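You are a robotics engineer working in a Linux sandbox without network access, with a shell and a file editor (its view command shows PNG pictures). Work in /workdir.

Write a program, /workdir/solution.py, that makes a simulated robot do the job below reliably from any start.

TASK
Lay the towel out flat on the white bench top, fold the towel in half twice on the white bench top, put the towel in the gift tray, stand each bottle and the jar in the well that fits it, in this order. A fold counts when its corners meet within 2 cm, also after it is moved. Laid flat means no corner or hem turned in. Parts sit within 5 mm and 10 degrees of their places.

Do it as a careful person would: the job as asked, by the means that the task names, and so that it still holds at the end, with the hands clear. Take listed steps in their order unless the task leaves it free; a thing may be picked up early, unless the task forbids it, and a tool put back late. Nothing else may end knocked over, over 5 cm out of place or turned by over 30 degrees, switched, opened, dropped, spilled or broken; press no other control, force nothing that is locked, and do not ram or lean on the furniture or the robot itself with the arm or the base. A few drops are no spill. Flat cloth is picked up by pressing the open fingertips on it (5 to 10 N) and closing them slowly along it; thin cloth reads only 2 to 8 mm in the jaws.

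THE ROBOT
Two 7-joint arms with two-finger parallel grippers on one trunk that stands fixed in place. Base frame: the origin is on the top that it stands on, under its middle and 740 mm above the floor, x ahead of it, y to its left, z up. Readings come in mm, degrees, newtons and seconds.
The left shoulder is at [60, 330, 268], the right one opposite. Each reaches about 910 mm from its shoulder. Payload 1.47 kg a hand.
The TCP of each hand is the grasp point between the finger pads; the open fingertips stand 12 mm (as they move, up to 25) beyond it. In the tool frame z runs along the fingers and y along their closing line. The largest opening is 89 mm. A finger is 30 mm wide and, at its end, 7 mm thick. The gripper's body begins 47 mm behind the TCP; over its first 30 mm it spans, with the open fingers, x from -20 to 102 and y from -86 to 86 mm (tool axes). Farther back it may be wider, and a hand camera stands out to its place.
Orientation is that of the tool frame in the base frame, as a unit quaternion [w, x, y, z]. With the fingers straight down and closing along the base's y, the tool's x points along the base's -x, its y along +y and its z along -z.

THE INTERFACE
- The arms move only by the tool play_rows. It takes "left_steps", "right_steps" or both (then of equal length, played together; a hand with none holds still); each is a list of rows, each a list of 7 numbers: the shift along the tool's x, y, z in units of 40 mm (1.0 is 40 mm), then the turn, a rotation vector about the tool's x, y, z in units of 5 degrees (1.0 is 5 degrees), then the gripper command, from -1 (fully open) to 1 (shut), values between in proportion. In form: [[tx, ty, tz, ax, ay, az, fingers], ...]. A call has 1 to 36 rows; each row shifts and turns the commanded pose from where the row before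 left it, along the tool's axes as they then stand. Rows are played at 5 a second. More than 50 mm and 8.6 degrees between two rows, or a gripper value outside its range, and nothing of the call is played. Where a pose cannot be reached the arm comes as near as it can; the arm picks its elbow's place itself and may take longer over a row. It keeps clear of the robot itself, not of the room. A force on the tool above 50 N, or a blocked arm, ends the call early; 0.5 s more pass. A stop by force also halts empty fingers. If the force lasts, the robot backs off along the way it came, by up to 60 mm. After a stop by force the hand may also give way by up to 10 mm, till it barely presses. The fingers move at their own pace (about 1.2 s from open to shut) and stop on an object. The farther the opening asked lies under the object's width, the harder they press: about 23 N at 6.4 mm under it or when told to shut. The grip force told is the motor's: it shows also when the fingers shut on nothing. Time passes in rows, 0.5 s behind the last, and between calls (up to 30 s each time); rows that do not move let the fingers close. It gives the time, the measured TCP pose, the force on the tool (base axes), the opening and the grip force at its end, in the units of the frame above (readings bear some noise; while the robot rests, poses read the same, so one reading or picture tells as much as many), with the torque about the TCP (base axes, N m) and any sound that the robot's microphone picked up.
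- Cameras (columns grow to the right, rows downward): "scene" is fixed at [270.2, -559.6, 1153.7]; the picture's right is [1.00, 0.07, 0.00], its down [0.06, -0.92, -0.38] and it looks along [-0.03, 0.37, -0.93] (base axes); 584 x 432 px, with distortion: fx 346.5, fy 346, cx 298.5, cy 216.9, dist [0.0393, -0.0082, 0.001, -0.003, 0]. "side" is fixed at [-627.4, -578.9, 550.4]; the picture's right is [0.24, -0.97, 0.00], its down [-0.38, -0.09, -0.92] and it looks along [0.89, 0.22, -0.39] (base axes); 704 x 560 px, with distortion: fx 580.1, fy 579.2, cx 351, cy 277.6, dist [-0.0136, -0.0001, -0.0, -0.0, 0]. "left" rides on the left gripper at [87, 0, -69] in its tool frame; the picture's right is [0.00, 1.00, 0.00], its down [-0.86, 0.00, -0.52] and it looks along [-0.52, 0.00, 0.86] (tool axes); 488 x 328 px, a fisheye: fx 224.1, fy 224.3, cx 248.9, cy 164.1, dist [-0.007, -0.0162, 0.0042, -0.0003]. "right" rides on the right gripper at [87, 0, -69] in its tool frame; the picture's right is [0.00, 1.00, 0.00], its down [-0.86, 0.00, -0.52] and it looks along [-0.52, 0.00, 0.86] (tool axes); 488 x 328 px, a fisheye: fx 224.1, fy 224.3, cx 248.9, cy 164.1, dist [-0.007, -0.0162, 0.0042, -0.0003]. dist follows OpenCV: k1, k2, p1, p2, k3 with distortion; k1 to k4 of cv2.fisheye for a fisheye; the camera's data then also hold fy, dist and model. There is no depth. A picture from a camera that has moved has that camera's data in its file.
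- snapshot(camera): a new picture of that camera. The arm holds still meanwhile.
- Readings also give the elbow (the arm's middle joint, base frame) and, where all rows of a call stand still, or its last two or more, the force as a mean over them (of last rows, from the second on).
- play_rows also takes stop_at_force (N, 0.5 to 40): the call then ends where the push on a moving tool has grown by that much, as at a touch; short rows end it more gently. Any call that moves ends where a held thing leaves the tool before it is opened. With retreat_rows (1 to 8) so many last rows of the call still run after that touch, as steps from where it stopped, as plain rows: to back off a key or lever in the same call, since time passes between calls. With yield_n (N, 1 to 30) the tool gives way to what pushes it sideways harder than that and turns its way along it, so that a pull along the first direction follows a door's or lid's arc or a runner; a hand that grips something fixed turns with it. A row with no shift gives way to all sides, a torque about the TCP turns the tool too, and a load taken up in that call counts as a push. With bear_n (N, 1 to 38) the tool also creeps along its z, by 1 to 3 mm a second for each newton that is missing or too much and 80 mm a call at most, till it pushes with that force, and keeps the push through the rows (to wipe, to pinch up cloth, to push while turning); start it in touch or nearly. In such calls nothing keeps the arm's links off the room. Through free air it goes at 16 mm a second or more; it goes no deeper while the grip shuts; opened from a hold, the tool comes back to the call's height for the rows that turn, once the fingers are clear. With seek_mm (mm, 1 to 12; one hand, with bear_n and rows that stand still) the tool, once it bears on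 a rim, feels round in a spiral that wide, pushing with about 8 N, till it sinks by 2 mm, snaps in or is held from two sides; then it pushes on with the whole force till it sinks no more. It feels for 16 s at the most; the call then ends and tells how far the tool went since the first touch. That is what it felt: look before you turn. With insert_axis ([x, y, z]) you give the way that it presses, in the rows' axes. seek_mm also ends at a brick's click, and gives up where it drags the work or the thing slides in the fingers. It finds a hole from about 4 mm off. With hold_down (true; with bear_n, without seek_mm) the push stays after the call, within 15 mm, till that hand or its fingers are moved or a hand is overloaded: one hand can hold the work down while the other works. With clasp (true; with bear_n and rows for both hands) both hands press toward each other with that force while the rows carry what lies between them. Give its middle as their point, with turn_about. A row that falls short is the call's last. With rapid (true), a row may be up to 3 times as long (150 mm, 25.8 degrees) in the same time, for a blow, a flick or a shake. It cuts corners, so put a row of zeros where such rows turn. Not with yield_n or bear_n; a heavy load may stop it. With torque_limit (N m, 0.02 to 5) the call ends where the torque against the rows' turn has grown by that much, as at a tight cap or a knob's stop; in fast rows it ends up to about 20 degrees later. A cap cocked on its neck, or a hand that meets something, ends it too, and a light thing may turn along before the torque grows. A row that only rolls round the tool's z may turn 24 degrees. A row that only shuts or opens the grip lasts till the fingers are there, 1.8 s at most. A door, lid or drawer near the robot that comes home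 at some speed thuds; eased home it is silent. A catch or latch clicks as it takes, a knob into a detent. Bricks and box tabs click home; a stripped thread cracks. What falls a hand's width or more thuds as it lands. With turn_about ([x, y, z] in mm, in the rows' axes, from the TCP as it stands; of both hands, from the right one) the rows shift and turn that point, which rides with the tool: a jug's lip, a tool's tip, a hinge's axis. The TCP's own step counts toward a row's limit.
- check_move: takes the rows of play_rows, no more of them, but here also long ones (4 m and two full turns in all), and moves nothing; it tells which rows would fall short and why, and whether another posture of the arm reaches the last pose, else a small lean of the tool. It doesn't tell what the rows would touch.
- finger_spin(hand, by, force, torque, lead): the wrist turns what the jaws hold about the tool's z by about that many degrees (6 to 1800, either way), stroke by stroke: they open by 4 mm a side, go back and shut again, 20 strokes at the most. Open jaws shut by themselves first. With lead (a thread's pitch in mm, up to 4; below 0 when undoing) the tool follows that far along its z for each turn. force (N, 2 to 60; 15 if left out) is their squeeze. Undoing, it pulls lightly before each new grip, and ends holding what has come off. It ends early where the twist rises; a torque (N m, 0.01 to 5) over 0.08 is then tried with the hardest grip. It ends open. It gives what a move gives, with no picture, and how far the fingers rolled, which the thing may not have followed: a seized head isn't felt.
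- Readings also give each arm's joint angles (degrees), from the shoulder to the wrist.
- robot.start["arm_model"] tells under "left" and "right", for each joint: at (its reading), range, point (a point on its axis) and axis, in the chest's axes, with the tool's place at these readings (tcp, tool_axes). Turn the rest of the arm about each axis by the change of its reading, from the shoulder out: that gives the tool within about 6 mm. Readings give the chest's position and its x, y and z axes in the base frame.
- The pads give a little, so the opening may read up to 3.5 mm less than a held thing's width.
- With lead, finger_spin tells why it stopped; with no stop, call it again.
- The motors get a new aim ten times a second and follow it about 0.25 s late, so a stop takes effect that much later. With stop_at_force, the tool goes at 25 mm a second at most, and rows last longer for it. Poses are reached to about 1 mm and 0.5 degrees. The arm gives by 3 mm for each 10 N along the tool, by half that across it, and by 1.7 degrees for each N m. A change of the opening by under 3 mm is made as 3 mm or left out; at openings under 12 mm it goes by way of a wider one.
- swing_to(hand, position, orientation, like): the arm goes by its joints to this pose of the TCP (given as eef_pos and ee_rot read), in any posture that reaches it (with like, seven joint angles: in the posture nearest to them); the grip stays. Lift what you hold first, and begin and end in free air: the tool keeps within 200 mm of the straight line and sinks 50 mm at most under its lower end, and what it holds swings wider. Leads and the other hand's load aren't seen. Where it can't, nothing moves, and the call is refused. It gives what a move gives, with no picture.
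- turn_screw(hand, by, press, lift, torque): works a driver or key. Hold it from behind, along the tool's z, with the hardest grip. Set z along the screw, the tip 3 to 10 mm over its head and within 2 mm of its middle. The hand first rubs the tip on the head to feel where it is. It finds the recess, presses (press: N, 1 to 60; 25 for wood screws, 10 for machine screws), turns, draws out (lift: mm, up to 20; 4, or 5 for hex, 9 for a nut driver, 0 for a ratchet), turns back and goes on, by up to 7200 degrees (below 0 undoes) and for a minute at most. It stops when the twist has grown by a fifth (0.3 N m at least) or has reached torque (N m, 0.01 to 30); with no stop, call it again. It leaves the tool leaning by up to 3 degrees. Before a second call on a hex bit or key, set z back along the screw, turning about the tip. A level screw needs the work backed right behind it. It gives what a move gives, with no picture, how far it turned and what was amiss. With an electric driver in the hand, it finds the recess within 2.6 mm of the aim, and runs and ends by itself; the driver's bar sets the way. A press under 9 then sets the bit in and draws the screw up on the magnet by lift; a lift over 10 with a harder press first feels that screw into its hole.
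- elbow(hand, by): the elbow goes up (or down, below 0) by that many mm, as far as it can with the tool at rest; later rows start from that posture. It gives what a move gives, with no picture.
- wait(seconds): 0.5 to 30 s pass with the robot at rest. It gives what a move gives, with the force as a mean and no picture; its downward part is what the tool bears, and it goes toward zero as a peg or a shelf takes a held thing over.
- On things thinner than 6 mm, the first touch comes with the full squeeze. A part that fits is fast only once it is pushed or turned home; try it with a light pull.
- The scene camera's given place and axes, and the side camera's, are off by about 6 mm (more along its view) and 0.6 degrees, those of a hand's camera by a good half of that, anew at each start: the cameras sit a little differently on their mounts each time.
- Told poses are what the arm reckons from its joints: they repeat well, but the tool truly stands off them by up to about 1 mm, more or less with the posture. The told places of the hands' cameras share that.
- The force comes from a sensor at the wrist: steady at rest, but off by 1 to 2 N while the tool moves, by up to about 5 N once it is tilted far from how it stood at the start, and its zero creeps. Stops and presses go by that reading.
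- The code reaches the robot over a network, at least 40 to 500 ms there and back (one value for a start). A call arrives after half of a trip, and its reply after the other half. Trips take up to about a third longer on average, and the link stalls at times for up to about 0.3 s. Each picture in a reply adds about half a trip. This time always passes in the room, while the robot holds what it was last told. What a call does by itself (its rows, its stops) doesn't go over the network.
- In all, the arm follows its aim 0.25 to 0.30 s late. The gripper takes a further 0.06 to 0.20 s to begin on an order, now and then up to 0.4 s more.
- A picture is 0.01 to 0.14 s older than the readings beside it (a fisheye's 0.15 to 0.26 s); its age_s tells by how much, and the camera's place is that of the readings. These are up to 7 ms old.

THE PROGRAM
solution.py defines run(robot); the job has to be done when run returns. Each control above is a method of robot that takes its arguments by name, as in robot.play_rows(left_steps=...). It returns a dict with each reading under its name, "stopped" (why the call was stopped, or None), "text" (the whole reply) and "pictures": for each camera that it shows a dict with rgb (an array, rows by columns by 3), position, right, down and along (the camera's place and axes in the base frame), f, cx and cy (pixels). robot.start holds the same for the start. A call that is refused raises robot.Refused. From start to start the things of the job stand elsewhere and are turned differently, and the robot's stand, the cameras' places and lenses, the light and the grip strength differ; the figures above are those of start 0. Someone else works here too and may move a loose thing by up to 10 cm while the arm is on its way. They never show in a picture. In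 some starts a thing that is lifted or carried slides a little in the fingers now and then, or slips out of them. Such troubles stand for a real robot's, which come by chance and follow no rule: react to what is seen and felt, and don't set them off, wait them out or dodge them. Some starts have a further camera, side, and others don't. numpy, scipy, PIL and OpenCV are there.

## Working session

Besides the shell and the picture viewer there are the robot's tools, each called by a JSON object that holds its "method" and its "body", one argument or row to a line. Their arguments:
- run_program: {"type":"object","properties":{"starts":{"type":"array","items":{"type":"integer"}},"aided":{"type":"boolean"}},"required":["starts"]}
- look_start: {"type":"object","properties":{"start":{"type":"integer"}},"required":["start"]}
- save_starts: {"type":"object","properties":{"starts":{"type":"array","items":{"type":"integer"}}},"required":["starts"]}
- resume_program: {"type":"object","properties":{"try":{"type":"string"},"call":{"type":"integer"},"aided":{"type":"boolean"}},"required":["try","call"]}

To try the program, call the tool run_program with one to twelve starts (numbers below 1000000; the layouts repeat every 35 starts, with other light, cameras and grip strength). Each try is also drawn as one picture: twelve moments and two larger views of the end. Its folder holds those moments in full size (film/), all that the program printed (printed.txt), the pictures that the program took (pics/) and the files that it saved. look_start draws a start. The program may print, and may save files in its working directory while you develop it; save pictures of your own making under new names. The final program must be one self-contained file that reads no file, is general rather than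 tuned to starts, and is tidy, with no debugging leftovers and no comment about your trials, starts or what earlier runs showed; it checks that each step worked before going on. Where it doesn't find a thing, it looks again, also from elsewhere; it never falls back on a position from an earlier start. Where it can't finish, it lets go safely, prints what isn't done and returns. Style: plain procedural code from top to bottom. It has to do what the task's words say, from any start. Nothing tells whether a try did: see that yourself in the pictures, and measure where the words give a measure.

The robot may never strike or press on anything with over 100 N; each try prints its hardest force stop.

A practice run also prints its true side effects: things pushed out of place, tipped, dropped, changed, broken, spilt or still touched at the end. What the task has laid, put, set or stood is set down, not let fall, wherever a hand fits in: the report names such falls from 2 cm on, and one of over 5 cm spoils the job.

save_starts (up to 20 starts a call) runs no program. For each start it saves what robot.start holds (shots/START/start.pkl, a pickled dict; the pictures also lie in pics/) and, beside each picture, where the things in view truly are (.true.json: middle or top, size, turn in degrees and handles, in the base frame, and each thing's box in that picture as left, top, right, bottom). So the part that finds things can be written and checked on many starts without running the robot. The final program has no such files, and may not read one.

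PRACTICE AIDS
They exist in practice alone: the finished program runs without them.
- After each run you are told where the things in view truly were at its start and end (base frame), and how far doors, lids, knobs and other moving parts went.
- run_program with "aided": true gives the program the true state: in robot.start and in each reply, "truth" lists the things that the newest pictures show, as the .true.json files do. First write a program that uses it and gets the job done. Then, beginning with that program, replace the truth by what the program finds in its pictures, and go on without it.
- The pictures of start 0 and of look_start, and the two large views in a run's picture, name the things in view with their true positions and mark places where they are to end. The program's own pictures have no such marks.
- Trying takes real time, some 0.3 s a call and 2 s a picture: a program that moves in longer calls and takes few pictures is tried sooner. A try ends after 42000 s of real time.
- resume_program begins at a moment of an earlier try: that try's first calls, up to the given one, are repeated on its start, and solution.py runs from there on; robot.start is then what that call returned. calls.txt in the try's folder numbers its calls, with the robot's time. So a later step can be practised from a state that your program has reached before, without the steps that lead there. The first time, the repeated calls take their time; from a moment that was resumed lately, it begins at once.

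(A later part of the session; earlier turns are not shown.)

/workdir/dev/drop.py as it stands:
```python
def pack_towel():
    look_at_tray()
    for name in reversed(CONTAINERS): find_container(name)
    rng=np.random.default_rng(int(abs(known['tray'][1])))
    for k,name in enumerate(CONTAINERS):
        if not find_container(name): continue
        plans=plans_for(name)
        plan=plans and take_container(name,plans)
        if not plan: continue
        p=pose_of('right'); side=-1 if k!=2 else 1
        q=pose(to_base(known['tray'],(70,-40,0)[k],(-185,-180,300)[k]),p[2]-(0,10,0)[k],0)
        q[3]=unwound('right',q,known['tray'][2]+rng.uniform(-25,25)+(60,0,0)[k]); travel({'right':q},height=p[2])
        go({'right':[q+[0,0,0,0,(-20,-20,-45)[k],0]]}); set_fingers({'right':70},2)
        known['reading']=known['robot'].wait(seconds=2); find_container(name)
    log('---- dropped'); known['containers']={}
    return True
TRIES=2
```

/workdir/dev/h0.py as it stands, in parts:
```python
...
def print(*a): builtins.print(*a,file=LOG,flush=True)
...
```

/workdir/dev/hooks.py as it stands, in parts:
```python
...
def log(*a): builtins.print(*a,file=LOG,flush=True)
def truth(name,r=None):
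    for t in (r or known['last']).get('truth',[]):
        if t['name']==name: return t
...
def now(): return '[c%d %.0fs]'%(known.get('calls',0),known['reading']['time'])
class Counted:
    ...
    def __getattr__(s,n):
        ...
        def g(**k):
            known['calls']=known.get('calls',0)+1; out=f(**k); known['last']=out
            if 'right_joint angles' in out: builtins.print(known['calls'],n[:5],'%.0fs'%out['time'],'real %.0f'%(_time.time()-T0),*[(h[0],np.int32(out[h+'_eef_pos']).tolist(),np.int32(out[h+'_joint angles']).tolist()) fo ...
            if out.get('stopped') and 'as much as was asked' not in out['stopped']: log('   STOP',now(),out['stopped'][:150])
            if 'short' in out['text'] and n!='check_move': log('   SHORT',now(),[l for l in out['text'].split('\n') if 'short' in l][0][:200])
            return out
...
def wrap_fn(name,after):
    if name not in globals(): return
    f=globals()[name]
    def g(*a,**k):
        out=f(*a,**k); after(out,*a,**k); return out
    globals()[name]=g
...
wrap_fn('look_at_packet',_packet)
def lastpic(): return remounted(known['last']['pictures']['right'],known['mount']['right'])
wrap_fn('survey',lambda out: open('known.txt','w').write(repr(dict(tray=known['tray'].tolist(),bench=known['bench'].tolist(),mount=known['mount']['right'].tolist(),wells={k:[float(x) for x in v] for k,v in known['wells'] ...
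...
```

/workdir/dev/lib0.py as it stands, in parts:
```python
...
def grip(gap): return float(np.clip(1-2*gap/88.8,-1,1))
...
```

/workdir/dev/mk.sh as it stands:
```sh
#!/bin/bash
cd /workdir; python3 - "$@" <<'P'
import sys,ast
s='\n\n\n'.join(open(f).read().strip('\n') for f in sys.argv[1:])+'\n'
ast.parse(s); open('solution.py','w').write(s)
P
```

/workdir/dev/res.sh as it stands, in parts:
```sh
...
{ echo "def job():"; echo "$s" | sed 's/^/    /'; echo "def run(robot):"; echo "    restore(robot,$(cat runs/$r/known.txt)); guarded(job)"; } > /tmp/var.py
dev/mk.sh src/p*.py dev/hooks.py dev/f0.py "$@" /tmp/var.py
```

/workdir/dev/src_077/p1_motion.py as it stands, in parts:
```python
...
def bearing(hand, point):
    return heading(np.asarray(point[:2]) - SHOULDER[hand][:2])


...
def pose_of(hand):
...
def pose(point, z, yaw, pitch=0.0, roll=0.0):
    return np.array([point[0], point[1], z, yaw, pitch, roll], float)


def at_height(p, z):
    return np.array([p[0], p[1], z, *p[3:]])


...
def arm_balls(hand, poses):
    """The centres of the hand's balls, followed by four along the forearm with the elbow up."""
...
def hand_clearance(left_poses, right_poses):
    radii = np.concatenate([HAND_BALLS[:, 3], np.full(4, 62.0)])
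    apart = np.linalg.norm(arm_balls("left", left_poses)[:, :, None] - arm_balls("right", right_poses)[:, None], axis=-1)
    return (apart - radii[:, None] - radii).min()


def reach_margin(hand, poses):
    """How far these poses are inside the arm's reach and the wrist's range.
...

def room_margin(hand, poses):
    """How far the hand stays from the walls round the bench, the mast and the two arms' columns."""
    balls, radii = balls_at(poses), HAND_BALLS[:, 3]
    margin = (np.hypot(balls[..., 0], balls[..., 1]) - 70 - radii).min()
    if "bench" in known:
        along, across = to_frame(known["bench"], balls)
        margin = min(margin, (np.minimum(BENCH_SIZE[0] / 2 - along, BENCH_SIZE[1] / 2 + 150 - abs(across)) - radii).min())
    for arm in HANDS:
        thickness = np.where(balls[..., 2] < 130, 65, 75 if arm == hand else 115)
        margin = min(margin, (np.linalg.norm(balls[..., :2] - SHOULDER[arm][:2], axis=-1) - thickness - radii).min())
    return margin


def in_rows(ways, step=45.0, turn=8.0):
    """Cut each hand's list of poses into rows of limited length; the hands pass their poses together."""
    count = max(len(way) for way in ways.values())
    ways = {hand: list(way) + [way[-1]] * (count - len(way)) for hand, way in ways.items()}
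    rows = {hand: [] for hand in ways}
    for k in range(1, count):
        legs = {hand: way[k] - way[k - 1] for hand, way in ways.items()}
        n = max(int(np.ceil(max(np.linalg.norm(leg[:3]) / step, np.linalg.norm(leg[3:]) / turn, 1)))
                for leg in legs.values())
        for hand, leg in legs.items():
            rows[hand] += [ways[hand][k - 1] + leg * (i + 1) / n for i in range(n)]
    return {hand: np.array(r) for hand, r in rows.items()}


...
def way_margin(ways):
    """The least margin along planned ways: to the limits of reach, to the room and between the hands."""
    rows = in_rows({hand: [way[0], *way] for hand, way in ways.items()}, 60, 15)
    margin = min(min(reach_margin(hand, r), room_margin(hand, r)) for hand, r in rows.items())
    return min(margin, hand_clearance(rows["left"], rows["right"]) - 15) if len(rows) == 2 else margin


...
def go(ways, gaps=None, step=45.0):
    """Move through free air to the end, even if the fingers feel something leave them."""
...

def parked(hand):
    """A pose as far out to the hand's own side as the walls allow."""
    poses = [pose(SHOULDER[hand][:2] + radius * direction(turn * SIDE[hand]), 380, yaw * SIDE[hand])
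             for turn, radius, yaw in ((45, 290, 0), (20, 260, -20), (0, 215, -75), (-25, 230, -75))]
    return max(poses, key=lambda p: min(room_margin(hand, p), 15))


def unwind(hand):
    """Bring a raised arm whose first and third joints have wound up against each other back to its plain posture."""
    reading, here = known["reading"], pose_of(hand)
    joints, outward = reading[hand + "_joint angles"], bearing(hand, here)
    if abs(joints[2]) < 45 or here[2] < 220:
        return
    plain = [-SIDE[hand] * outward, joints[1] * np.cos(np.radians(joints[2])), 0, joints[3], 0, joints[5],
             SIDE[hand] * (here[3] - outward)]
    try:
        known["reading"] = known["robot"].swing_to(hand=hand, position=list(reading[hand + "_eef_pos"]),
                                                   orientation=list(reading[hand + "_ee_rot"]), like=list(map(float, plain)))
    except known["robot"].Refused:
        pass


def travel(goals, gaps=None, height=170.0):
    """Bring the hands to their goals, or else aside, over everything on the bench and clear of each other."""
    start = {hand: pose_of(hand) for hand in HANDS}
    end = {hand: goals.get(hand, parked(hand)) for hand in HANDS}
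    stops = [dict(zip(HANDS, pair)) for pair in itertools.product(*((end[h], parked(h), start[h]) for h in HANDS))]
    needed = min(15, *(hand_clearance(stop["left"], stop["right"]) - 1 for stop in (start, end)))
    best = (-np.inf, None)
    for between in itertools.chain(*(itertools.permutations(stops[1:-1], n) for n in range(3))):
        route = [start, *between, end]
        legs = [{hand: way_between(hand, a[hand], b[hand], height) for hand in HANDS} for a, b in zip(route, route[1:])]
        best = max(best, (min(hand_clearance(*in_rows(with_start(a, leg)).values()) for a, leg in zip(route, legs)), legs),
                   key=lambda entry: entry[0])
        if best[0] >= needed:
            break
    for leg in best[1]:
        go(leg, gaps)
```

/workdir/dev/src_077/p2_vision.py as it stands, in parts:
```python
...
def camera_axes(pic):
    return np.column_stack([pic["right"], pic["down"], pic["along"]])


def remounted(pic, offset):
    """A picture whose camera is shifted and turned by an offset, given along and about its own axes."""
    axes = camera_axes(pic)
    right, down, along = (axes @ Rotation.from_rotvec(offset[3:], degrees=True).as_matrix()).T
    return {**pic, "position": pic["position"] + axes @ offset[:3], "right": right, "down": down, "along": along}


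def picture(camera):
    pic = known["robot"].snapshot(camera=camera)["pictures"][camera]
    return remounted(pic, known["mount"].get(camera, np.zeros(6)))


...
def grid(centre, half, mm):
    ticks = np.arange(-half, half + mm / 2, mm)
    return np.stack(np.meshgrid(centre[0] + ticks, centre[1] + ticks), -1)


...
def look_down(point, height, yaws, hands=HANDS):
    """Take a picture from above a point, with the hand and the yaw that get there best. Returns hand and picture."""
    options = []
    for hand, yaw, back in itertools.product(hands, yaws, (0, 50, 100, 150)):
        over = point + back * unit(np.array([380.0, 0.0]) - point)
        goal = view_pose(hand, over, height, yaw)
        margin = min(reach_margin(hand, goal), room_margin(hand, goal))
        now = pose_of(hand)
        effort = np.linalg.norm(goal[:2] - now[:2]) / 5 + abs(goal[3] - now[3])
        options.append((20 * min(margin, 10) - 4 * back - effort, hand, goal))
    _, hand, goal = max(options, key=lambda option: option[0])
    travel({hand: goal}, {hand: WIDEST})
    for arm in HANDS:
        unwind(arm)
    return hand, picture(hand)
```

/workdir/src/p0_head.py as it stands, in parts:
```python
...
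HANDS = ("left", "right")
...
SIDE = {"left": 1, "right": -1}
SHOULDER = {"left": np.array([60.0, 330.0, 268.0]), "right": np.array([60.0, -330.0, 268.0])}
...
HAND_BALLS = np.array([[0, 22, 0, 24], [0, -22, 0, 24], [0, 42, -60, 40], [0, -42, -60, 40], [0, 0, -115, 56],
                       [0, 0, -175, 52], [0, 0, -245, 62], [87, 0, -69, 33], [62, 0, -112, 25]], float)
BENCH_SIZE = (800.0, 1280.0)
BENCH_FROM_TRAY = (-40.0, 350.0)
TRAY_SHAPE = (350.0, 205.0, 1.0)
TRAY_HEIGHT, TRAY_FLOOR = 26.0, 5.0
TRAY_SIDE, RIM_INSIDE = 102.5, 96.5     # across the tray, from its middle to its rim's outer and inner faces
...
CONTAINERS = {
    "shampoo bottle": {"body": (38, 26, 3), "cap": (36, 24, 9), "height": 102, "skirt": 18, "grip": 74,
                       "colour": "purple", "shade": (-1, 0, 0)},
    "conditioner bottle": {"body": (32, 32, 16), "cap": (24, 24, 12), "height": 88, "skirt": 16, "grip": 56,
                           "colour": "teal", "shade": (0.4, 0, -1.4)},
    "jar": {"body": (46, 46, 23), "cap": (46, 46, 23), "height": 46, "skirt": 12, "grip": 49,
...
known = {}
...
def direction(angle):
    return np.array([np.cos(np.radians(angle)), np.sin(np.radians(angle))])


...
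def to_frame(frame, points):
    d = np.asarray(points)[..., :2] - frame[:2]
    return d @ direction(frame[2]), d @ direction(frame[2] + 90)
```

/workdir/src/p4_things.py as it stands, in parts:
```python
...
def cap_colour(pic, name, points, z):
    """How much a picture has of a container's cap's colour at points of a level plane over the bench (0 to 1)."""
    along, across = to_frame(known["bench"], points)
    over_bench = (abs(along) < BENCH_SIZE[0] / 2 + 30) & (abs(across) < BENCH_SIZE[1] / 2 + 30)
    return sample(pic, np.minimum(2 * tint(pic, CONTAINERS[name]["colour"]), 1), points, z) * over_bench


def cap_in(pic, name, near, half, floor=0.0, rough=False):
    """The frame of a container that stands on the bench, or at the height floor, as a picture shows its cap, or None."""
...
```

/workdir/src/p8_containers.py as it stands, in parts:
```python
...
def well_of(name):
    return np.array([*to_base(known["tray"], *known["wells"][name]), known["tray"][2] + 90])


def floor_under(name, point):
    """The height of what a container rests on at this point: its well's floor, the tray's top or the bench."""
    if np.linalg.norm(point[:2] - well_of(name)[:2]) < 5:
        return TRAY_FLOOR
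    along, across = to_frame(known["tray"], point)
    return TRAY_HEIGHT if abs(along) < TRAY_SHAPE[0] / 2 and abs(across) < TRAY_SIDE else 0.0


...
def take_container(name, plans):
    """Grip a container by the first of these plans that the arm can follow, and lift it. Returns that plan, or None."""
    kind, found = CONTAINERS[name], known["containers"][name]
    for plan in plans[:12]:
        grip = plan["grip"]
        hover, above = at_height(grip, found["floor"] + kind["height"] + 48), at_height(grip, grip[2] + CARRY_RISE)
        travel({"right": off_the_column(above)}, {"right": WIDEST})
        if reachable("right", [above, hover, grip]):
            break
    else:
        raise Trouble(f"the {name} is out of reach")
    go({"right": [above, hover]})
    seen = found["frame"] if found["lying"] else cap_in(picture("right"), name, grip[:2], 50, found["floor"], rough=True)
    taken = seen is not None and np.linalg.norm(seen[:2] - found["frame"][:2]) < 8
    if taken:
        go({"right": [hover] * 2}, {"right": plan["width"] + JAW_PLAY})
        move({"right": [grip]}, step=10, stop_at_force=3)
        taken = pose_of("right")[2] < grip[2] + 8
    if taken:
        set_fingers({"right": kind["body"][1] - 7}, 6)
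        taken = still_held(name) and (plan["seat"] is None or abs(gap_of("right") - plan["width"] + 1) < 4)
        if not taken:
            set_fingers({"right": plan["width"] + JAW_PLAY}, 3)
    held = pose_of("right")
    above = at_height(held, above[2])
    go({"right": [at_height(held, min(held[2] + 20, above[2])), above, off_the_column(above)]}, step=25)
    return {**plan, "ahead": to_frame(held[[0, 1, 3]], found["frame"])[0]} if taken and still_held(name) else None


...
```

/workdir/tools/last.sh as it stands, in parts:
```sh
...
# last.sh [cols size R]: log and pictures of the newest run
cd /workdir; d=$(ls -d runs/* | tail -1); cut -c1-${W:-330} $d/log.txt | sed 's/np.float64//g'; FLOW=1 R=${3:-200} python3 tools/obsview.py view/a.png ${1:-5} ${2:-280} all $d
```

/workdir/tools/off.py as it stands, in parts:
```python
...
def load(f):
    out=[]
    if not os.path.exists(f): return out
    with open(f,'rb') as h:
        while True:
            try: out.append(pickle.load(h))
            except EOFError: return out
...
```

```bash
cd /workdir
awk '$1>=76 && $1<=99' runs/081_start60/joints.txt | sed "s/('l'.*('r'/r/" | cut -c1-120; grep -E "tray" runs/081_start70/log.txt | cut -c1-120; awk '$1>=205 && $1<=213' runs/081_start70/joints.txt | sed "s/('l'.*('r'/r/" | cut -c1-120; ls runs/081_start60/pics | grep right.png | tr '\n' ' '; ls runs/081_start70/pics | grep right.png | head -22 | tr '\n' ' '
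```

```text
77 play_ 127s real 238 r, [255, -234, 198], [21, -41, 12, 155, -1, 77, 139])
79 play_ 132s real 248 r, [317, -296, 179], [51, -37, -38, 149, -22, 75, 14])
81 play_ 134s real 251 r, [232, -297, 136], [43, -55, -33, 167, -24, 76, 19])
83 play_ 137s real 256 r, [317, -297, 178], [51, -37, -39, 149, -22, 75, 14])
84 play_ 141s real 263 r, [244, -362, 198], [46, -92, -49, 158, -37, 100, -67])
86 play_ 143s real 270 r, [244, -362, 198], [46, -92, -49, 158, -37, 100, -67])
88 play_ 148s real 278 r, [319, -297, 179], [51, -37, -38, 149, -22, 75, 14])
90 play_ 150s real 281 r, [233, -297, 136], [44, -54, -33, 167, -24, 76, 19])
92 play_ 154s real 288 r, [316, -297, 179], [51, -38, -39, 149, -22, 75, 14])
93 play_ 157s real 292 r, [243, -362, 198], [46, -92, -49, 158, -38, 100, -67])
95 play_ 160s real 300 r, [243, -362, 197], [46, -92, -49, 158, -38, 100, -67])
96 play_ 161s real 302 r, [243, -362, 197], [46, -92, -49, 158, -38, 100, -67])
97 play_ 162s real 305 r, [243, -362, 197], [46, -92, -49, 158, -38, 100, -67])
98 play_ 164s real 307 r, [243, -361, 198], [46, -92, -49, 158, -37, 100, -66])
99 play_ 165s real 309 r, [248, -353, 200], [48, -90, -49, 158, -37, 98, -64])
[c3 7s] tray [362.2, -400.9, -0.1] ([360.0, -400.0, 13.0], -90.0, 0)
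[c17 30s] tray [361.3, -400.9, 0.2] ([360.0, -400.0, 13.0], -90.0, 0)
[c19 31s] tray [360.9, -400.7, 0.2] ([360.0, -400.0, 13.0], -90.0, 0)
[c78 126s] tray [359.4, -399.2, 0.1] ([360.0, -400.0, 13.0], -90.0, 0)
[c293 528s] tray [360.4, -401.4, -0.7] ([361.0, -402.0, 13.0], -91.0, 0)
205 play_ 350s real 637 r, [245, -512, 197], [-34, -31, -11, 148, -2, 73, 19])
206 play_ 352s real 644 r, [496, -373, 202], [-21, -2, 9, 124, 14, 61, 71])
208 play_ 354s real 651 r, [501, -394, 126], [-21, 5, 8, 128, 14, 49, 67])
209 play_ 355s real 653 r, [501, -394, 130], [-21, 5, 8, 128, 14, 50, 67])
210 play_ 358s real 661 r, [500, -394, 99], [-21, 8, 8, 129, 14, 45, 66])
211 play_ 376s real 724 r, [499, -397, 81], [-20, 10, 7, 131, 15, 41, 65])
212 play_ 379s real 730 r, [499, -397, 81], [-20, 10, 7, 131, 15, 41, 65])
213 play_ 381s real 732 r, [496, -396, 197], [-20, -1, 6, 123, 13, 61, 69])
000_right.png 004_right.png 006_right.png 009_right.png 011_right.png 014_right.png 016_right.png 019_right.png 021_right.png 023_right.png 026_right.png 028_right.png 032_right.png 035_right.png 038_right.png 043_right.png 047_right.png 052_right.png 056_right.png 061_right.png 074_right.png 077_right.png 080_right.png 083_right.png 086_right.png 089_right.png 092_right.png 095_right.png 100_right.png 103_right.png 106_right.png 111_right.png 114_right.png 000_right.png 004_right.png 007_right.png 009_right.png 011_right.png 014_right.png 017_right.png 019_right.png 021_right.png 024_right.png 027_right.png 030_right.png 033_right.png 036_right.png 039_right.png 041_right.png 046_right.png 050_right.png 055_right.png 068_right.png 070_right.png 073_right.png 
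```

View /workdir/runs/081_start60/film.png

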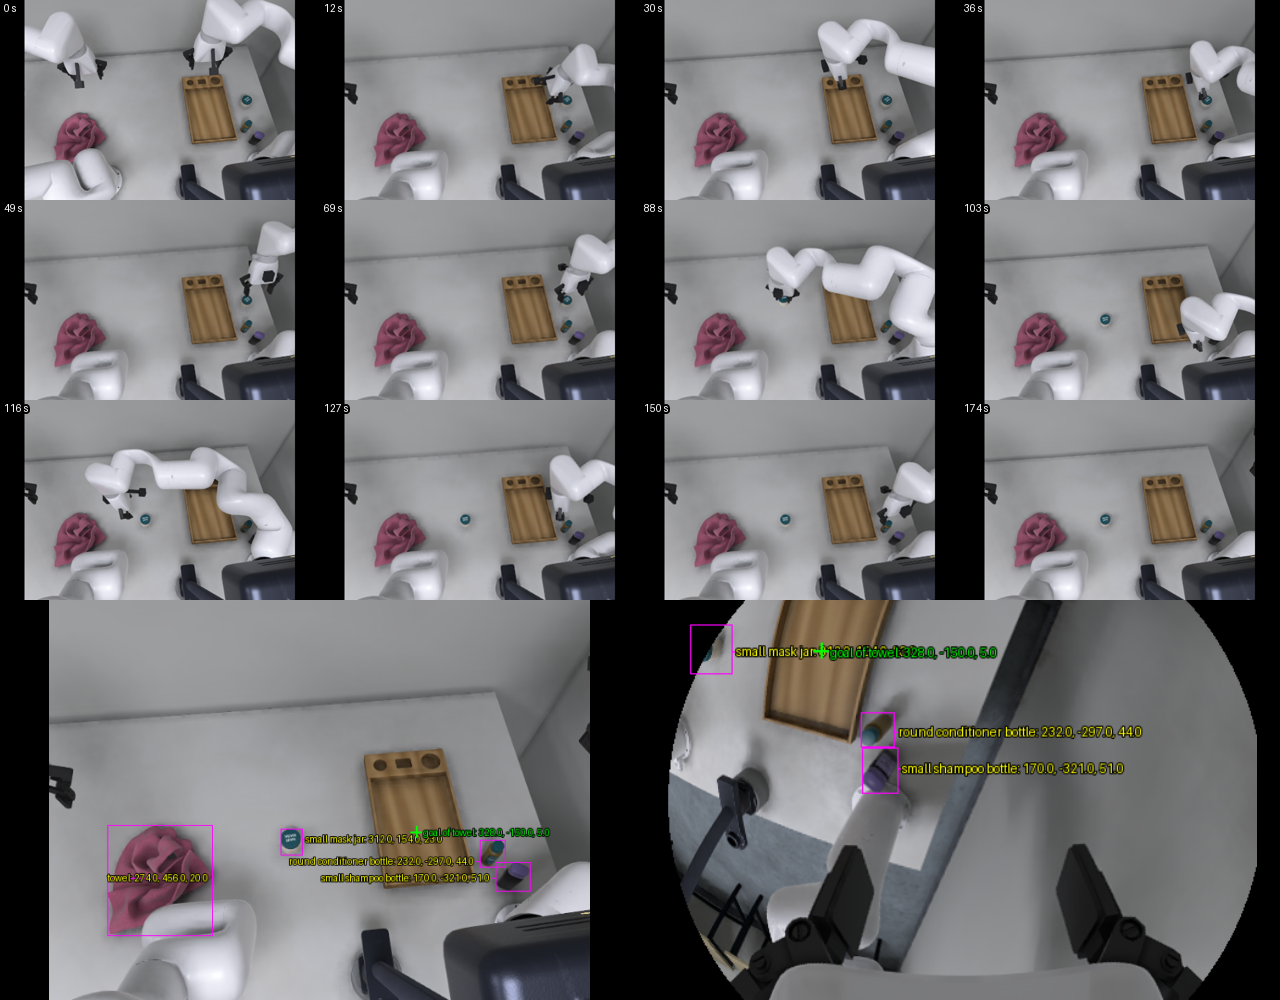

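```bash
cd /workdir && python3 - <<'E'
s=open('src/p1_motion.py').read()
old=s[s.index('def room_margin'):s.index('def in_rows')]
new='''def room_margin(hand, poses):
    """How far the hand stays from the mast, the two arms' columns and the walls, and the elbow from the end wall."""
    arm, radii = arm_balls(hand, poses), HAND_BALLS[:, 3]
    balls, elbow = arm[:, :len(radii)], arm[:, len(radii)]
    margins = [np.hypot(balls[..., 0], balls[..., 1]) - 70 - radii]
    for column in HANDS:
        thickness = np.where(balls[..., 2] < 130, 65, 75 if column == hand else 115)
        margins.append(np.linalg.norm(balls[..., :2] - SHOULDER[column][:2], axis=-1) - thickness - radii)
    if "bench" in known:
        along, across = to_frame(known["bench"], balls)
        swing = 0.4 * abs((elbow - SHOULDER[hand])[:, :2] @ direction(known["bench"][2]))
        margins += [BENCH_SIZE[0] / 2 - along - radii, across - END_WALL - radii,
                    to_frame(known["bench"], elbow)[1] - END_WALL - 55 - swing]
    return min(margin.min() for margin in margins)


'''
s=s.replace(old,new)
s=s.replace('''    """The least margin along planned ways: to the limits of reach, to the room and between the hands."""''',
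'''    """The least margin along planned ways: to the limits of reach, to the room and to the other hand, parked or not."""''')
s=s.replace('''    return min(margin, hand_clearance(rows["left"], rows["right"]) - 15) if len(rows) == 2 else margin''',
'''    return min(margin, hand_clearance(*(rows[hand] if hand in rows else parked(hand) for hand in HANDS)) - 15)''')
old=s[s.index('def parked'):s.index('def travel')]
new='''def parked(hand):
    """A pose as far out to the hand's own side as the walls allow, or close in while these are not known."""
    if hand not in known["places"]:
        poses = [pose(SHOULDER[hand][:2] + radius * direction(turn * SIDE[hand]), 380, yaw * SIDE[hand])
                 for turn, radius, yaw in ((45, 290, 0), (20, 260, -20), (0, 215, -75), (-25, 230, -75))]
        if "bench" not in known:
            return poses[-1]
        known["places"][hand] = max(poses, key=lambda p: min(room_margin(hand, p), 15))
    return known["places"][hand]


def unwind(hand):
    """Bring an empty arm whose first and third joints have wound up against each other back to its plain posture."""
    if abs(known["reading"][hand + "_joint angles"][2]) < 30:
        return
    if pose_of(hand)[2] < 220:
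        go({hand: [at_height(pose_of(hand), 230)]})
    reading, here = known["reading"], pose_of(hand)
    joints, outward = reading[hand + "_joint angles"], bearing(hand, here)
    plain = [-SIDE[hand] * outward, joints[1] * np.cos(np.radians(joints[2])), 0, joints[3], 0, joints[5],
             SIDE[hand] * (here[3] - outward)]
    try:
        known["reading"] = known["robot"].swing_to(hand=hand, position=list(reading[hand + "_eef_pos"]),
                                                   orientation=list(reading[hand + "_ee_rot"]), like=list(map(float, plain)))
    except known["robot"].Refused:
        pass


'''
s=s.replace(old,new)
open('src/p1_motion.py','w').write(s)

s=open('src/p0_head.py').read()
s=s.replace('''BENCH_FROM_TRAY = (-40.0, 350.0)
''','''BENCH_FROM_TRAY = (-40.0, 350.0)
END_WALL = -790.0       # across the bench, from its middle to the wall at its right end
''')
open('src/p0_head.py','w').write(s)

s=open('src/p2_vision.py').read()
s=s.replace('''        margin = min(reach_margin(hand, goal), room_margin(hand, goal))
''','''        margin = way_margin({hand: [goal]})
''')
s=s.replace('''    for arm in HANDS:
        unwind(arm)
    return hand, picture(hand)''','''    pic = picture(hand)
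    for arm in HANDS:
        unwind(arm)
    return hand, pic''')
open('src/p2_vision.py','w').write(s)

s=open('src/p8_containers.py').read()
s=s.replace('''    if np.linalg.norm(point[:2] - well_of(name)[:2]) < 5:''','''    if np.linalg.norm(point[:2] - well_of(name)[:2]) < 11:''')
s=s.replace('''    seen = found["frame"] if found["lying"] else cap_in(picture("right"), name, grip[:2], 50, found["floor"], rough=True)
    taken = seen is not None and np.linalg.norm(seen[:2] - found["frame"][:2]) < 8
''','''    top = found["floor"] + kind["height"]
    taken = found["lying"] or cap_colour(picture("right"), name, grid(found["frame"], 8, 2), top).mean() > 0.4
''')
open('src/p8_containers.py','w').write(s)

s=open('dev/hooks.py').read()
s=s.replace("def lastpic(): return remounted(known['last']['pictures']['right'],known['mount']['right'])","def lastpic(): return known['pic']\nwrap_fn('picture',lambda out,*a: known.update(pic=out))")
s=s.replace("def truth(name,r=None):\n    for t in (r or known['last']).get('truth',[]):","def truth(name,r=None):\n    for t in (r or known['last']).get('truth',[]):")
s=s.replace("known['last']=out\n","known['last']=out if n!='swing_to' else known.get('last',out)\n")
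s+="wrap_fn('unwind',lambda out,h: abs(known['reading'][h+'_joint angles'][2])>=30 and log(now(),'STILL WOUND',h,known['reading'][h+'_joint angles']))\n"
open('dev/hooks.py','w').write(s)
E
cat > /tmp/hv.py <<'E'
import glob,json
exec(''.join(open(f).read() for f in sorted(glob.glob('/workdir/src/p*.py'))))
from PIL import Image
import re
for d in sorted(glob.glob('/workdir/runs/08[01]_*')):
  K=eval(open(d+'/known.txt').read()); known.update(tray=np.array(K['tray']),bench=np.array(K['bench']))
  P={}
  for l in open(d+'/log.txt'):
    m=re.search(r'look (shampoo bottle|conditioner bottle|jar) .*\(\[([-\d.]+), ([-\d.]+), ([-\d.]+)\], [-\d.]+, 0\)',l)
    if m: P.setdefault(m.group(1),np.array([float(m.group(2)),float(m.group(3))]))
  out=[]
  for f in sorted(glob.glob(d+'/pics/*_right.json')):
    j=json.load(open(f)); pic={k:(np.array(v) if isinstance(v,list) else v) for k,v in j.items()}
    ax=camera_axes(pic); tx=-0.86*ax[:,1]-0.52*ax[:,2]; tz=-0.52*ax[:,1]+0.86*ax[:,2]; tcp=pic['position']-87*tx+69*tz
    for n,p in P.items():
      if np.linalg.norm(tcp[:2]-p)<8 and abs(tcp[2]-CONTAINERS[n]['height']-48)<10:
        pic['rgb']=np.array(Image.open(f[:-4]+'png').convert('RGB')); pic=remounted(pic,np.array(K['mount']))
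        out.append('%s %.2f'%(n[:3],cap_colour(pic,n,grid(p,8,2),CONTAINERS[n]['height']).mean()))
  print(d[-12:],out)
E
python3 /tmp/hv.py
```

```text
/080_start36 ['sha 1.00', 'con 0.99', 'jar 1.00']
/080_start43 ['sha 0.99', 'con 1.00', 'jar 1.00']
/080_start44 ['sha 1.00', 'con 0.98', 'jar 0.98']
/080_start48 ['sha 1.00', 'con 1.00', 'jar 0.98']
/080_start69 ['sha 1.00', 'con 0.99', 'jar 1.00']
/081_start60 ['sha 0.99', 'con 1.00', 'jar 1.00', 'con 1.00', 'con 1.00']
/081_start69 ['sha 1.00', 'con 0.99', 'jar 0.00']
/081_start70 ['sha 1.00', 'con 0.99', 'sha 0.99', 'sha 1.00', 'sha 1.00', 'sha 0.99', 'sha 1.00', 'sha 1.00', 'sha 1.00', 'sha 0.99', 'sha 0.99', 'sha 1.00', 'sha 1.00']
```

```bash
cd /workdir && sed -i 's/top).mean() > 0.4/top).mean() > 0.7/' src/p8_containers.py && cat > /tmp/var.py <<'E'
def pack_towel(): return True
TRIES=2
E
dev/mk.sh src/p*.py dev/hooks.py /tmp/var.py
```

```text
(no output)
```

{"method": "run_program", "body": {
  "starts": [60,39,54,49,65,79,104,83,61,57],
  "aided": true
}}

```text
start 60: the program ran to its end; ended at 376 s after 202 calls; force stops 0; side effects: none; picture: runs/082_start60/film.png
truly, at the start (base frame, mm): towel middle [274.0, 456.0, 20.0], its own corners [[295.0, 395.0, 3.0], [364.0, 497.0, 3.0], [184.0, 542.0, 3.0], [302.0, 379.0, 49.0]], 31% lying open; white bench top top [320.0, 200.0, 0.0], turned -90.0 degrees; tray top [328.0, -150.0, 5.0], turned -90.0 degrees; round conditioner bottle middle [232.0, -297.0, 44.0], turned -92.0 degrees; small shampoo bottle middle [170.0, -321.0, 51.0], turned 59.0 degrees; small mask jar middle [367.0, -337.0, 23.0], turned 119.0 degrees; gift tray middle [360.0, -150.0, 13.0], turned -90.0 degrees
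truly, at the end (base frame, mm): towel middle [274.0, 456.0, 20.0], its own corners [[295.0, 395.0, 3.0], [364.0, 497.0, 3.0], [184.0, 542.0, 3.0], [302.0, 379.0, 49.0]], 31% lying open; white bench top top [320.0, 200.0, 0.0], turned -90.0 degrees; tray top [328.0, -150.0, 5.0], turned -90.0 degrees; round conditioner bottle middle [500.0, -84.0, 49.0], turned 170.0 degrees; small shampoo bottle middle [501.0, -144.0, 56.0], turned 91.0 degrees; small mask jar middle [499.0, -214.0, 28.0], turned 153.0 degrees

start 39: the program ran to its end; ended at 159 s after 102 calls; force stops 0; side effects: none; picture: runs/082_start39/film.png
truly, at the start (base frame, mm): towel middle [363.0, 371.0, 19.0], its own corners [[389.0, 316.0, 3.0], [444.0, 416.0, 3.0], [225.0, 452.0, 3.0], [351.0, 237.0, 4.0]], 33% lying open; white bench top top [320.0, 150.0, 0.0], turned -90.0 degrees; tray top [328.0, -200.0, 5.0], turned -90.0 degrees; round conditioner bottle middle [426.0, -450.0, 44.0], turned 12.0 degrees; small shampoo bottle middle [576.0, -286.0, 51.0], turned 63.0 degrees; small mask jar middle [82.0, -226.0, 23.0], turned -134.0 degrees; gift tray middle [360.0, -200.0, 13.0], turned -90.0 degrees
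truly, at the end (base frame, mm): towel middle [363.0, 371.0, 19.0], its own corners [[389.0, 316.0, 3.0], [444.0, 416.0, 3.0], [225.0, 452.0, 3.0], [351.0, 237.0, 4.0]], 33% lying open; white bench top top [320.0, 150.0, 0.0], turned -90.0 degrees; tray top [328.0, -200.0, 5.0], turned -90.0 degrees; round conditioner bottle middle [501.0, -134.0, 49.0], turned 117.0 degrees; small shampoo bottle middle [500.0, -193.0, 56.0], turned 91.0 degrees; small mask jar middle [501.0, -264.0, 28.0], turned 61.0 degrees; gift tray middle [360.0, -200.0, 13.0], turned -90.0 degrees

start 54: the program ran to its end; ended at 188 s after 100 calls; force stops 0; side effects: none; picture: runs/082_start54/film.png
truly, at the start (base frame, mm): towel middle [273.0, 413.0, 20.0], its own corners [[292.0, 345.0, 3.0], [353.0, 453.0, 4.0], [109.0, 484.0, 4.0], [290.0, 306.0, 27.0]], 33% lying open; white bench top top [320.0, 150.0, 0.0], turned -90.0 degrees; tray top [328.0, -200.0, 5.0], turned -90.0 degrees; round conditioner bottle middle [399.0, -403.0, 44.0], turned 40.0 degrees; small shampoo bottle middle [288.0, -354.0, 51.0], turned -13.0 degrees; small mask jar middle [179.0, -388.0, 23.0], turned -160.0 degrees
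truly, at the end (base frame, mm): towel middle [273.0, 413.0, 20.0], its own corners [[292.0, 345.0, 3.0], [353.0, 453.0, 4.0], [109.0, 484.0, 4.0], [290.0, 306.0, 27.0]], 33% lying open; white bench top top [320.0, 150.0, 0.0], turned -90.0 degrees; tray top [328.0, -200.0, 5.0], turned -90.0 degrees; round conditioner bottle middle [501.0, -135.0, 49.0], turned 145.0 degrees; small shampoo bottle middle [501.0, -193.0, 56.0], turned -90.0 degrees; small mask jar middle [501.0, -265.0, 28.0], turned 140.0 degrees; gift tray middle [360.0, -200.0, 13.0], turned -90.0 degrees

start 49: the program ran to its end; ended at 202 s after 108 calls; force stops 0; side effects: none; picture: runs/082_start49/film.png
truly, at the start (base frame, mm): towel middle [343.0, 210.0, 21.0], its own corners [[333.0, 139.0, 3.0], [432.0, 218.0, 3.0], [242.0, 334.0, 3.0], [309.0, 98.0, 23.0]], 31% lying open; white bench top top [320.0, -50.0, 0.0], turned -90.0 degrees; tray top [328.0, -400.0, 5.0], turned -90.0 degrees; round conditioner bottle middle [67.0, -482.0, 44.0], turned 81.0 degrees; small shampoo bottle middle [397.0, -570.0, 51.0], turned 144.0 degrees; small mask jar middle [233.0, -616.0, 23.0], turned 25.0 degrees
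truly, at the end (base frame, mm): towel middle [343.0, 210.0, 21.0], its own corners [[333.0, 139.0, 3.0], [432.0, 218.0, 3.0], [242.0, 334.0, 3.0], [309.0, 98.0, 23.0]], 31% lying open; white bench top top [320.0, -50.0, 0.0], turned -90.0 degrees; tray top [328.0, -400.0, 5.0], turned -90.0 degrees; round conditioner bottle middle [500.0, -335.0, 49.0], turned -100.0 degrees; small shampoo bottle middle [500.0, -394.0, 56.0], turned 90.0 degrees; small mask jar middle [500.0, -465.0, 28.0], turned -6.0 degrees; gift tray middle [360.0, -400.0, 13.0], turned -90.0 degrees

start 65: the program ran to its end; ended at 191 s after 99 calls; force stops 0; side effects: none; picture: runs/082_start65/film.png
truly, at the start (base frame, mm): towel middle [342.0, 324.0, 20.0], its own corners [[326.0, 255.0, 3.0], [431.0, 329.0, 3.0], [225.0, 442.0, 5.0], [328.0, 214.0, 25.0]], 31% lying open; white bench top top [320.0, 50.0, 0.0], turned -90.0 degrees; tray top [328.0, -300.0, 5.0], turned -90.0 degrees; round conditioner bottle middle [371.0, -496.0, 44.0], turned -96.0 degrees; small shampoo bottle middle [253.0, -473.0, 51.0], turned 161.0 degrees; small mask jar middle [131.0, -464.0, 23.0], turned -71.0 degrees
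truly, at the end (base frame, mm): towel middle [342.0, 324.0, 20.0], its own corners [[326.0, 255.0, 3.0], [431.0, 329.0, 3.0], [225.0, 442.0, 5.0], [328.0, 214.0, 25.0]], 31% lying open; white bench top top [320.0, 50.0, 0.0], turned -90.0 degrees; tray top [328.0, -300.0, 5.0], turned -90.0 degrees; round conditioner bottle middle [500.0, -234.0, 49.0], turned 24.0 degrees; small shampoo bottle middle [500.0, -295.0, 56.0], turned 90.0 degrees; small mask jar middle [499.0, -365.0, 28.0], turned -101.0 degrees

start 79: the program ran to its end; ended at 179 s after 95 calls; force stops 0; side effects: none; picture: runs/082_start79/film.png
truly, at the start (base frame, mm): towel middle [199.0, 30.0, 19.0], its own corners [[236.0, -47.0, 3.0], [250.0, 94.0, 3.0], [53.0, 80.0, 4.0], [234.0, -90.0, 17.0]], 29% lying open; white bench top top [332.0, -163.0, 0.0], turned -45.0 degrees; tray top [585.0, -405.0, 5.0], turned -45.0 degrees; round conditioner bottle middle [701.0, -589.0, 44.0], turned -147.0 degrees; small shampoo bottle middle [752.0, -510.0, 51.0], turned -60.0 degrees; small mask jar middle [515.0, -670.0, 23.0], turned 40.0 degrees; gift tray middle [608.0, -382.0, 13.0], turned -45.0 degrees
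truly, at the end (base frame, mm): towel middle [199.0, 30.0, 19.0], its own corners [[236.0, -47.0, 3.0], [250.0, 94.0, 3.0], [53.0, 80.0, 4.0], [234.0, -90.0, 17.0]], 29% lying open; white bench top top [332.0, -163.0, 0.0], turned -45.0 degrees; tray top [587.0, -405.0, 5.0], turned -45.0 degrees; round conditioner bottle middle [663.0, -237.0, 49.0], turned 109.0 degrees; small shampoo bottle middle [705.0, -278.0, 56.0], turned -47.0 degrees; small mask jar middle [755.0, -327.0, 28.0], turned 26.0 degrees

start 104: the program ran to its end; ended at 298 s after 166 calls; force stops 0; side effects: none; picture: runs/082_start104/film.png
truly, at the start (base frame, mm): towel middle [137.0, 114.0, 20.0], its own corners [[198.0, 91.0, 3.0], [144.0, 203.0, 4.0], [-9.0, 67.0, 3.0], [240.0, 44.0, 23.0]], 27% lying open; white bench top top [262.0, -92.0, 0.0], turned -45.0 degrees; tray top [515.0, -334.0, 5.0], turned -45.0 degrees; round conditioner bottle middle [623.0, -504.0, 44.0], turned 139.0 degrees; small shampoo bottle middle [737.0, -365.0, 51.0], turned -10.0 degrees; small mask jar middle [381.0, -573.0, 23.0], turned -168.0 degrees; gift tray middle [537.0, -311.0, 13.0], turned -45.0 degrees
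truly, at the end (base frame, mm): towel middle [137.0, 114.0, 20.0], its own corners [[198.0, 91.0, 3.0], [144.0, 203.0, 4.0], [-9.0, 67.0, 3.0], [240.0, 44.0, 23.0]], 27% lying open; white bench top top [262.0, -92.0, 0.0], turned -45.0 degrees; tray top [515.0, -334.0, 5.0], turned -45.0 degrees; round conditioner bottle middle [590.0, -165.0, 49.0], turned -71.0 degrees; small shampoo bottle middle [632.0, -209.0, 56.0], turned -47.0 degrees; small mask jar middle [598.0, -275.0, 28.0], turned -179.0 degrees
Not done: standing the bottles and the jar in their wells (not in its well: the jar).

start 83: the program ran to its end; ended at 181 s after 98 calls; force stops 0; side effects: none; picture: runs/082_start83/film.png
truly, at the start (base frame, mm): towel middle [316.0, 502.0, 22.0], its own corners [[312.0, 445.0, 3.0], [397.0, 529.0, 3.0], [220.0, 607.0, 3.0], [284.0, 377.0, 14.0]], 30% lying open; white bench top top [320.0, 200.0, 0.0], turned -90.0 degrees; tray top [328.0, -150.0, 5.0], turned -90.0 degrees; round conditioner bottle middle [383.0, -334.0, 44.0], turned 79.0 degrees; small shampoo bottle middle [461.0, -300.0, 51.0], turned -140.0 degrees; small mask jar middle [310.0, -337.0, 23.0], turned 162.0 degrees; gift tray middle [360.0, -150.0, 13.0], turned -90.0 degrees
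truly, at the end (base frame, mm): towel middle [316.0, 502.0, 22.0], its own corners [[312.0, 445.0, 3.0], [397.0, 529.0, 3.0], [220.0, 607.0, 3.0], [284.0, 377.0, 14.0]], 30% lying open; white bench top top [320.0, 200.0, 0.0], turned -90.0 degrees; tray top [328.0, -150.0, 5.0], turned -90.0 degrees; round conditioner bottle middle [499.0, -84.0, 49.0], turned 170.0 degrees; small shampoo bottle middle [499.0, -144.0, 56.0], turned -90.0 degrees; small mask jar middle [500.0, -214.0, 28.0], turned 72.0 degrees

start 61: the program ran to its end; ended at 197 s after 120 calls; force stops 0; side effects: none; picture: runs/082_start61/film.png
truly, at the start (base frame, mm): towel middle [188.0, 87.0, 20.0], its own corners [[190.0, 25.0, 3.0], [286.0, 105.0, 3.0], [106.0, 186.0, 3.0], [159.0, -34.0, 14.0]], 31% lying open; white bench top top [220.0, -150.0, 0.0], turned -90.0 degrees; tray top [228.0, -500.0, 5.0], turned -90.0 degrees; round conditioner bottle middle [358.0, -655.0, 44.0], turned -118.0 degrees; small shampoo bottle middle [235.0, -716.0, 51.0], turned -132.0 degrees; small mask jar middle [66.0, -685.0, 23.0], turned -108.0 degrees
truly, at the end (base frame, mm): towel middle [188.0, 87.0, 20.0], its own corners [[190.0, 25.0, 3.0], [286.0, 105.0, 3.0], [106.0, 186.0, 3.0], [159.0, -34.0, 14.0]], 31% lying open; white bench top top [220.0, -150.0, 0.0], turned -90.0 degrees; tray top [228.0, -500.0, 5.0], turned -90.0 degrees; round conditioner bottle middle [400.0, -433.0, 49.0], turned 30.0 degrees; small shampoo bottle middle [400.0, -494.0, 56.0], turned -90.0 degrees; small mask jar middle [401.0, -564.0, 28.0], turned -107.0 degrees; gift tray middle [260.0, -500.0, 13.0], turned -90.0 degrees

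start 57: the program ran to its end; ended at 189 s after 102 calls; force stops 0; side effects: none; picture: runs/082_start57/film.png
truly, at the start (base frame, mm): towel middle [361.0, 425.0, 22.0], its own corners [[334.0, 350.0, 3.0], [443.0, 436.0, 3.0], [296.0, 558.0, 3.0], [290.0, 335.0, 27.0]], 29% lying open; white bench top top [320.0, 150.0, 0.0], turned -90.0 degrees; tray top [328.0, -200.0, 5.0], turned -90.0 degrees; round conditioner bottle middle [212.0, -394.0, 44.0], turned 12.0 degrees; small shampoo bottle middle [460.0, -436.0, 51.0], turned -86.0 degrees; small mask jar middle [288.0, -393.0, 23.0], turned 85.0 degrees; gift tray middle [360.0, -200.0, 13.0], turned -90.0 degrees
truly, at the end (base frame, mm): towel middle [361.0, 425.0, 22.0], its own corners [[334.0, 350.0, 3.0], [443.0, 436.0, 3.0], [296.0, 558.0, 3.0], [290.0, 335.0, 27.0]], 29% lying open; white bench top top [320.0, 150.0, 0.0], turned -90.0 degrees; tray top [328.0, -200.0, 5.0], turned -90.0 degrees; round conditioner bottle middle [500.0, -135.0, 49.0], turned 132.0 degrees; small shampoo bottle middle [501.0, -195.0, 56.0], turned -86.0 degrees; small mask jar middle [500.0, -265.0, 28.0], turned 10.0 degrees
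```

```bash
cd /workdir; for d in runs/082_*; do echo == $d $(tail -1 $d/log.txt); grep -E "STOP|SHORT|NOT|Trouble|None|ASIDE|DRAW|WOUND|, 90\)|Error" $d/log.txt | grep -v " seat " | sed 's/np.float64//g; s/ bottle//' | cut -c1-170; awk '/ well /{t=$2+0} / seat /{printf "seat %ds ", $2-t}' $d/log.txt; echo; done
```

```text
== runs/082_start104 [c166 298s] clear_hands
   STOP [c84 154s] stopped in row 12 (right hand): the held thing left the tool; the commanded pose is now the measured one
[c90 166s] look jar None ([598.0, -275.0, 28.0], -179.0, 0)
[c93 170s] look jar None ([598.0, -275.0, 28.0], -179.0, 0)
[c97 177s] look jar None ([598.0, -275.0, 28.0], -179.0, 0)
[c102 184s] look jar None ([598.0, -275.0, 28.0], -179.0, 0)
[c106 191s] look jar None ([598.0, -275.0, 28.0], -179.0, 0)
[c110 197s] look jar None ([598.0, -275.0, 28.0], -179.0, 0)
    raise Trouble(f"not in its well: the {' and the '.join(missing)}")
<run_path>.Trouble: not in its well: the jar
[c128 230s] look jar None ([598.0, -275.0, 28.0], -179.0, 0)
[c132 237s] look jar None ([598.0, -275.0, 28.0], -179.0, 0)
[c137 244s] look jar None ([598.0, -275.0, 28.0], -179.0, 0)
[c143 255s] look jar None ([598.0, -275.0, 28.0], -179.0, 0)
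[c148 263s] look jar None ([598.0, -275.0, 28.0], -179.0, 0)
    raise Trouble(f"not in its well: the {' and the '.join(missing)}")
<run_path>.Trouble: not in its well: the jar
seat 11s seat 11s seat 3s 
== runs/082_start39 [c102 159s] clear_hands
seat 9s seat 10s seat 10s 
== runs/082_start49 [c108 202s] clear_hands
[c7 19s] STILL WOUND right [9.6, 0.9, -34.5, 105.6, 14.4, 80.4, -118.1]
[c33 56s] look conditioner None ([67.0, -482.0, 44.0], 81.0, 0)
seat 11s seat 10s seat 11s 
== runs/082_start54 [c100 188s] clear_hands
seat 11s seat 11s seat 12s 
== runs/082_start57 [c102 189s] clear_hands
   STOP [c46 75s] stopped in row 5 (right hand): the held thing left the tool; the commanded pose is now the measured one
[c50 83s] look shampoo None ([501.0, -195.0, 56.0], -86.0, 0)
seat 5s seat 12s seat 12s 
== runs/082_start60 [c202 376s] clear_hands
   STOP [c40 62s] stopped in row 8 (right hand): the held thing left the tool; the commanded pose is now the measured one
[c41 65s] take conditioner None r [318, -298, 179, 15] gap 25.7/0N F[0, 0, 0]
[c47 75s] look conditioner ([294.4, -347.5, 320.0], 0.0, 32) ([296.0, -348.0, 16.0], -130.0, 90)
[c49 78s] look conditioner ([296.4, -347.5, 320.0], 0.0, 32) ([296.0, -348.0, 16.0], -130.0, 90)
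   STOP [c56 94s] stopped in row 4 (right hand): the held thing left the tool; the commanded pose is now the measured one
[c57 98s] take conditioner None r [319, -342, 152, -40] gap 24.8/0N F[1, 0, 0]
[c61 103s] look conditioner ([290.4, -351.5, 320.0], 0.0, 32) ([291.0, -353.0, 16.0], -129.0, 90)
[c63 106s] look conditioner ([290.4, -351.5, 320.0], 0.0, 32) ([291.0, -353.0, 16.0], -129.0, 90)
[c70 123s] take conditioner ([282.8, -345.1, 32.0, -40.0, -25.0, 0.0], 32.0, None, 'm', 8.6, 'ahead', 10.5) r [320, -345, 153, -40] gap 31.3/16N F[1, 0, -1]
[c75 138s] ASIDE conditioner [319.0, 110.2, 34.0, 164.5, 65.0, 0.0] ([303.0, 114.0, 44.0], 140.0, 0)
   STOP [c109 198s] stopped in row 8 (right hand): the held thing left the tool; the commanded pose is now the measured one
[c111 203s] well jar [500.1, -213.7, 90.2] [499.8, -213.1, 90.2] ([500.0, -309.0, 23.0], 171.0, 90)
[c119 214s] look jar ([498.2, -309.6, 260.0], 0.0, 46) ([500.0, -309.0, 23.0], 171.0, 90)
[c121 217s] look jar ([498.2, -309.6, 260.0], 0.0, 46) ([500.0, -309.0, 23.0], 171.0, 90)
[c128 231s] take jar ([496.4, -319.4, 37.0, -100.0, -25.0, 0.0], 46.0, None, 'm', 111.6, 'ahead', -9.6) r [496, -320, 157, -100] gap 45.9/17N F[1, 0, -1]
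[c134 248s] ASIDE jar [319.0, 110.2, 33.0, 164.5, 65.0, 0.0] ([304.0, 115.0, 23.0], 154.0, 0)
[c171 318s] take shampoo ([170.5, -320.9, 80.1, -0.8, -24.0, 0.0], 45.9, None, 'm', 11.9, 'ahead', 0.3) r [321, -320, 200, -1] gap 36.3/27N F[0, 0, 0]
[c176 330s] ASIDE shampoo [319.0, 110.2, 80.1, 74.5, -24.0, 0.0] ([319.0, 110.0, 51.0], 129.0, 0)
seat 11s seat 4s seat 11s seat 10s 
== runs/082_start61 [c120 197s] clear_hands
   STOP [c67 104s] stopped in row 7 (right hand): the held thing left the tool; the commanded pose is now the measured one
[c100 162s] STILL WOUND right [-51.2, -0.1, -45.5, 115.1, 5.5, 78.7, -159.5]
seat 10s seat 3s seat 9s seat 10s 
== runs/082_start65 [c99 191s] clear_hands
[c16 34s] STILL WOUND right [-25.4, 0.7, 43.8, 116.1, -15.7, 68.7, 114.9]
seat 12s seat 12s seat 10s 
== runs/082_start79 [c95 179s] clear_hands
seat 10s seat 9s seat 27s 
== runs/082_start83 [c98 181s] clear_hands
seat 12s seat 11s seat 12s 
```

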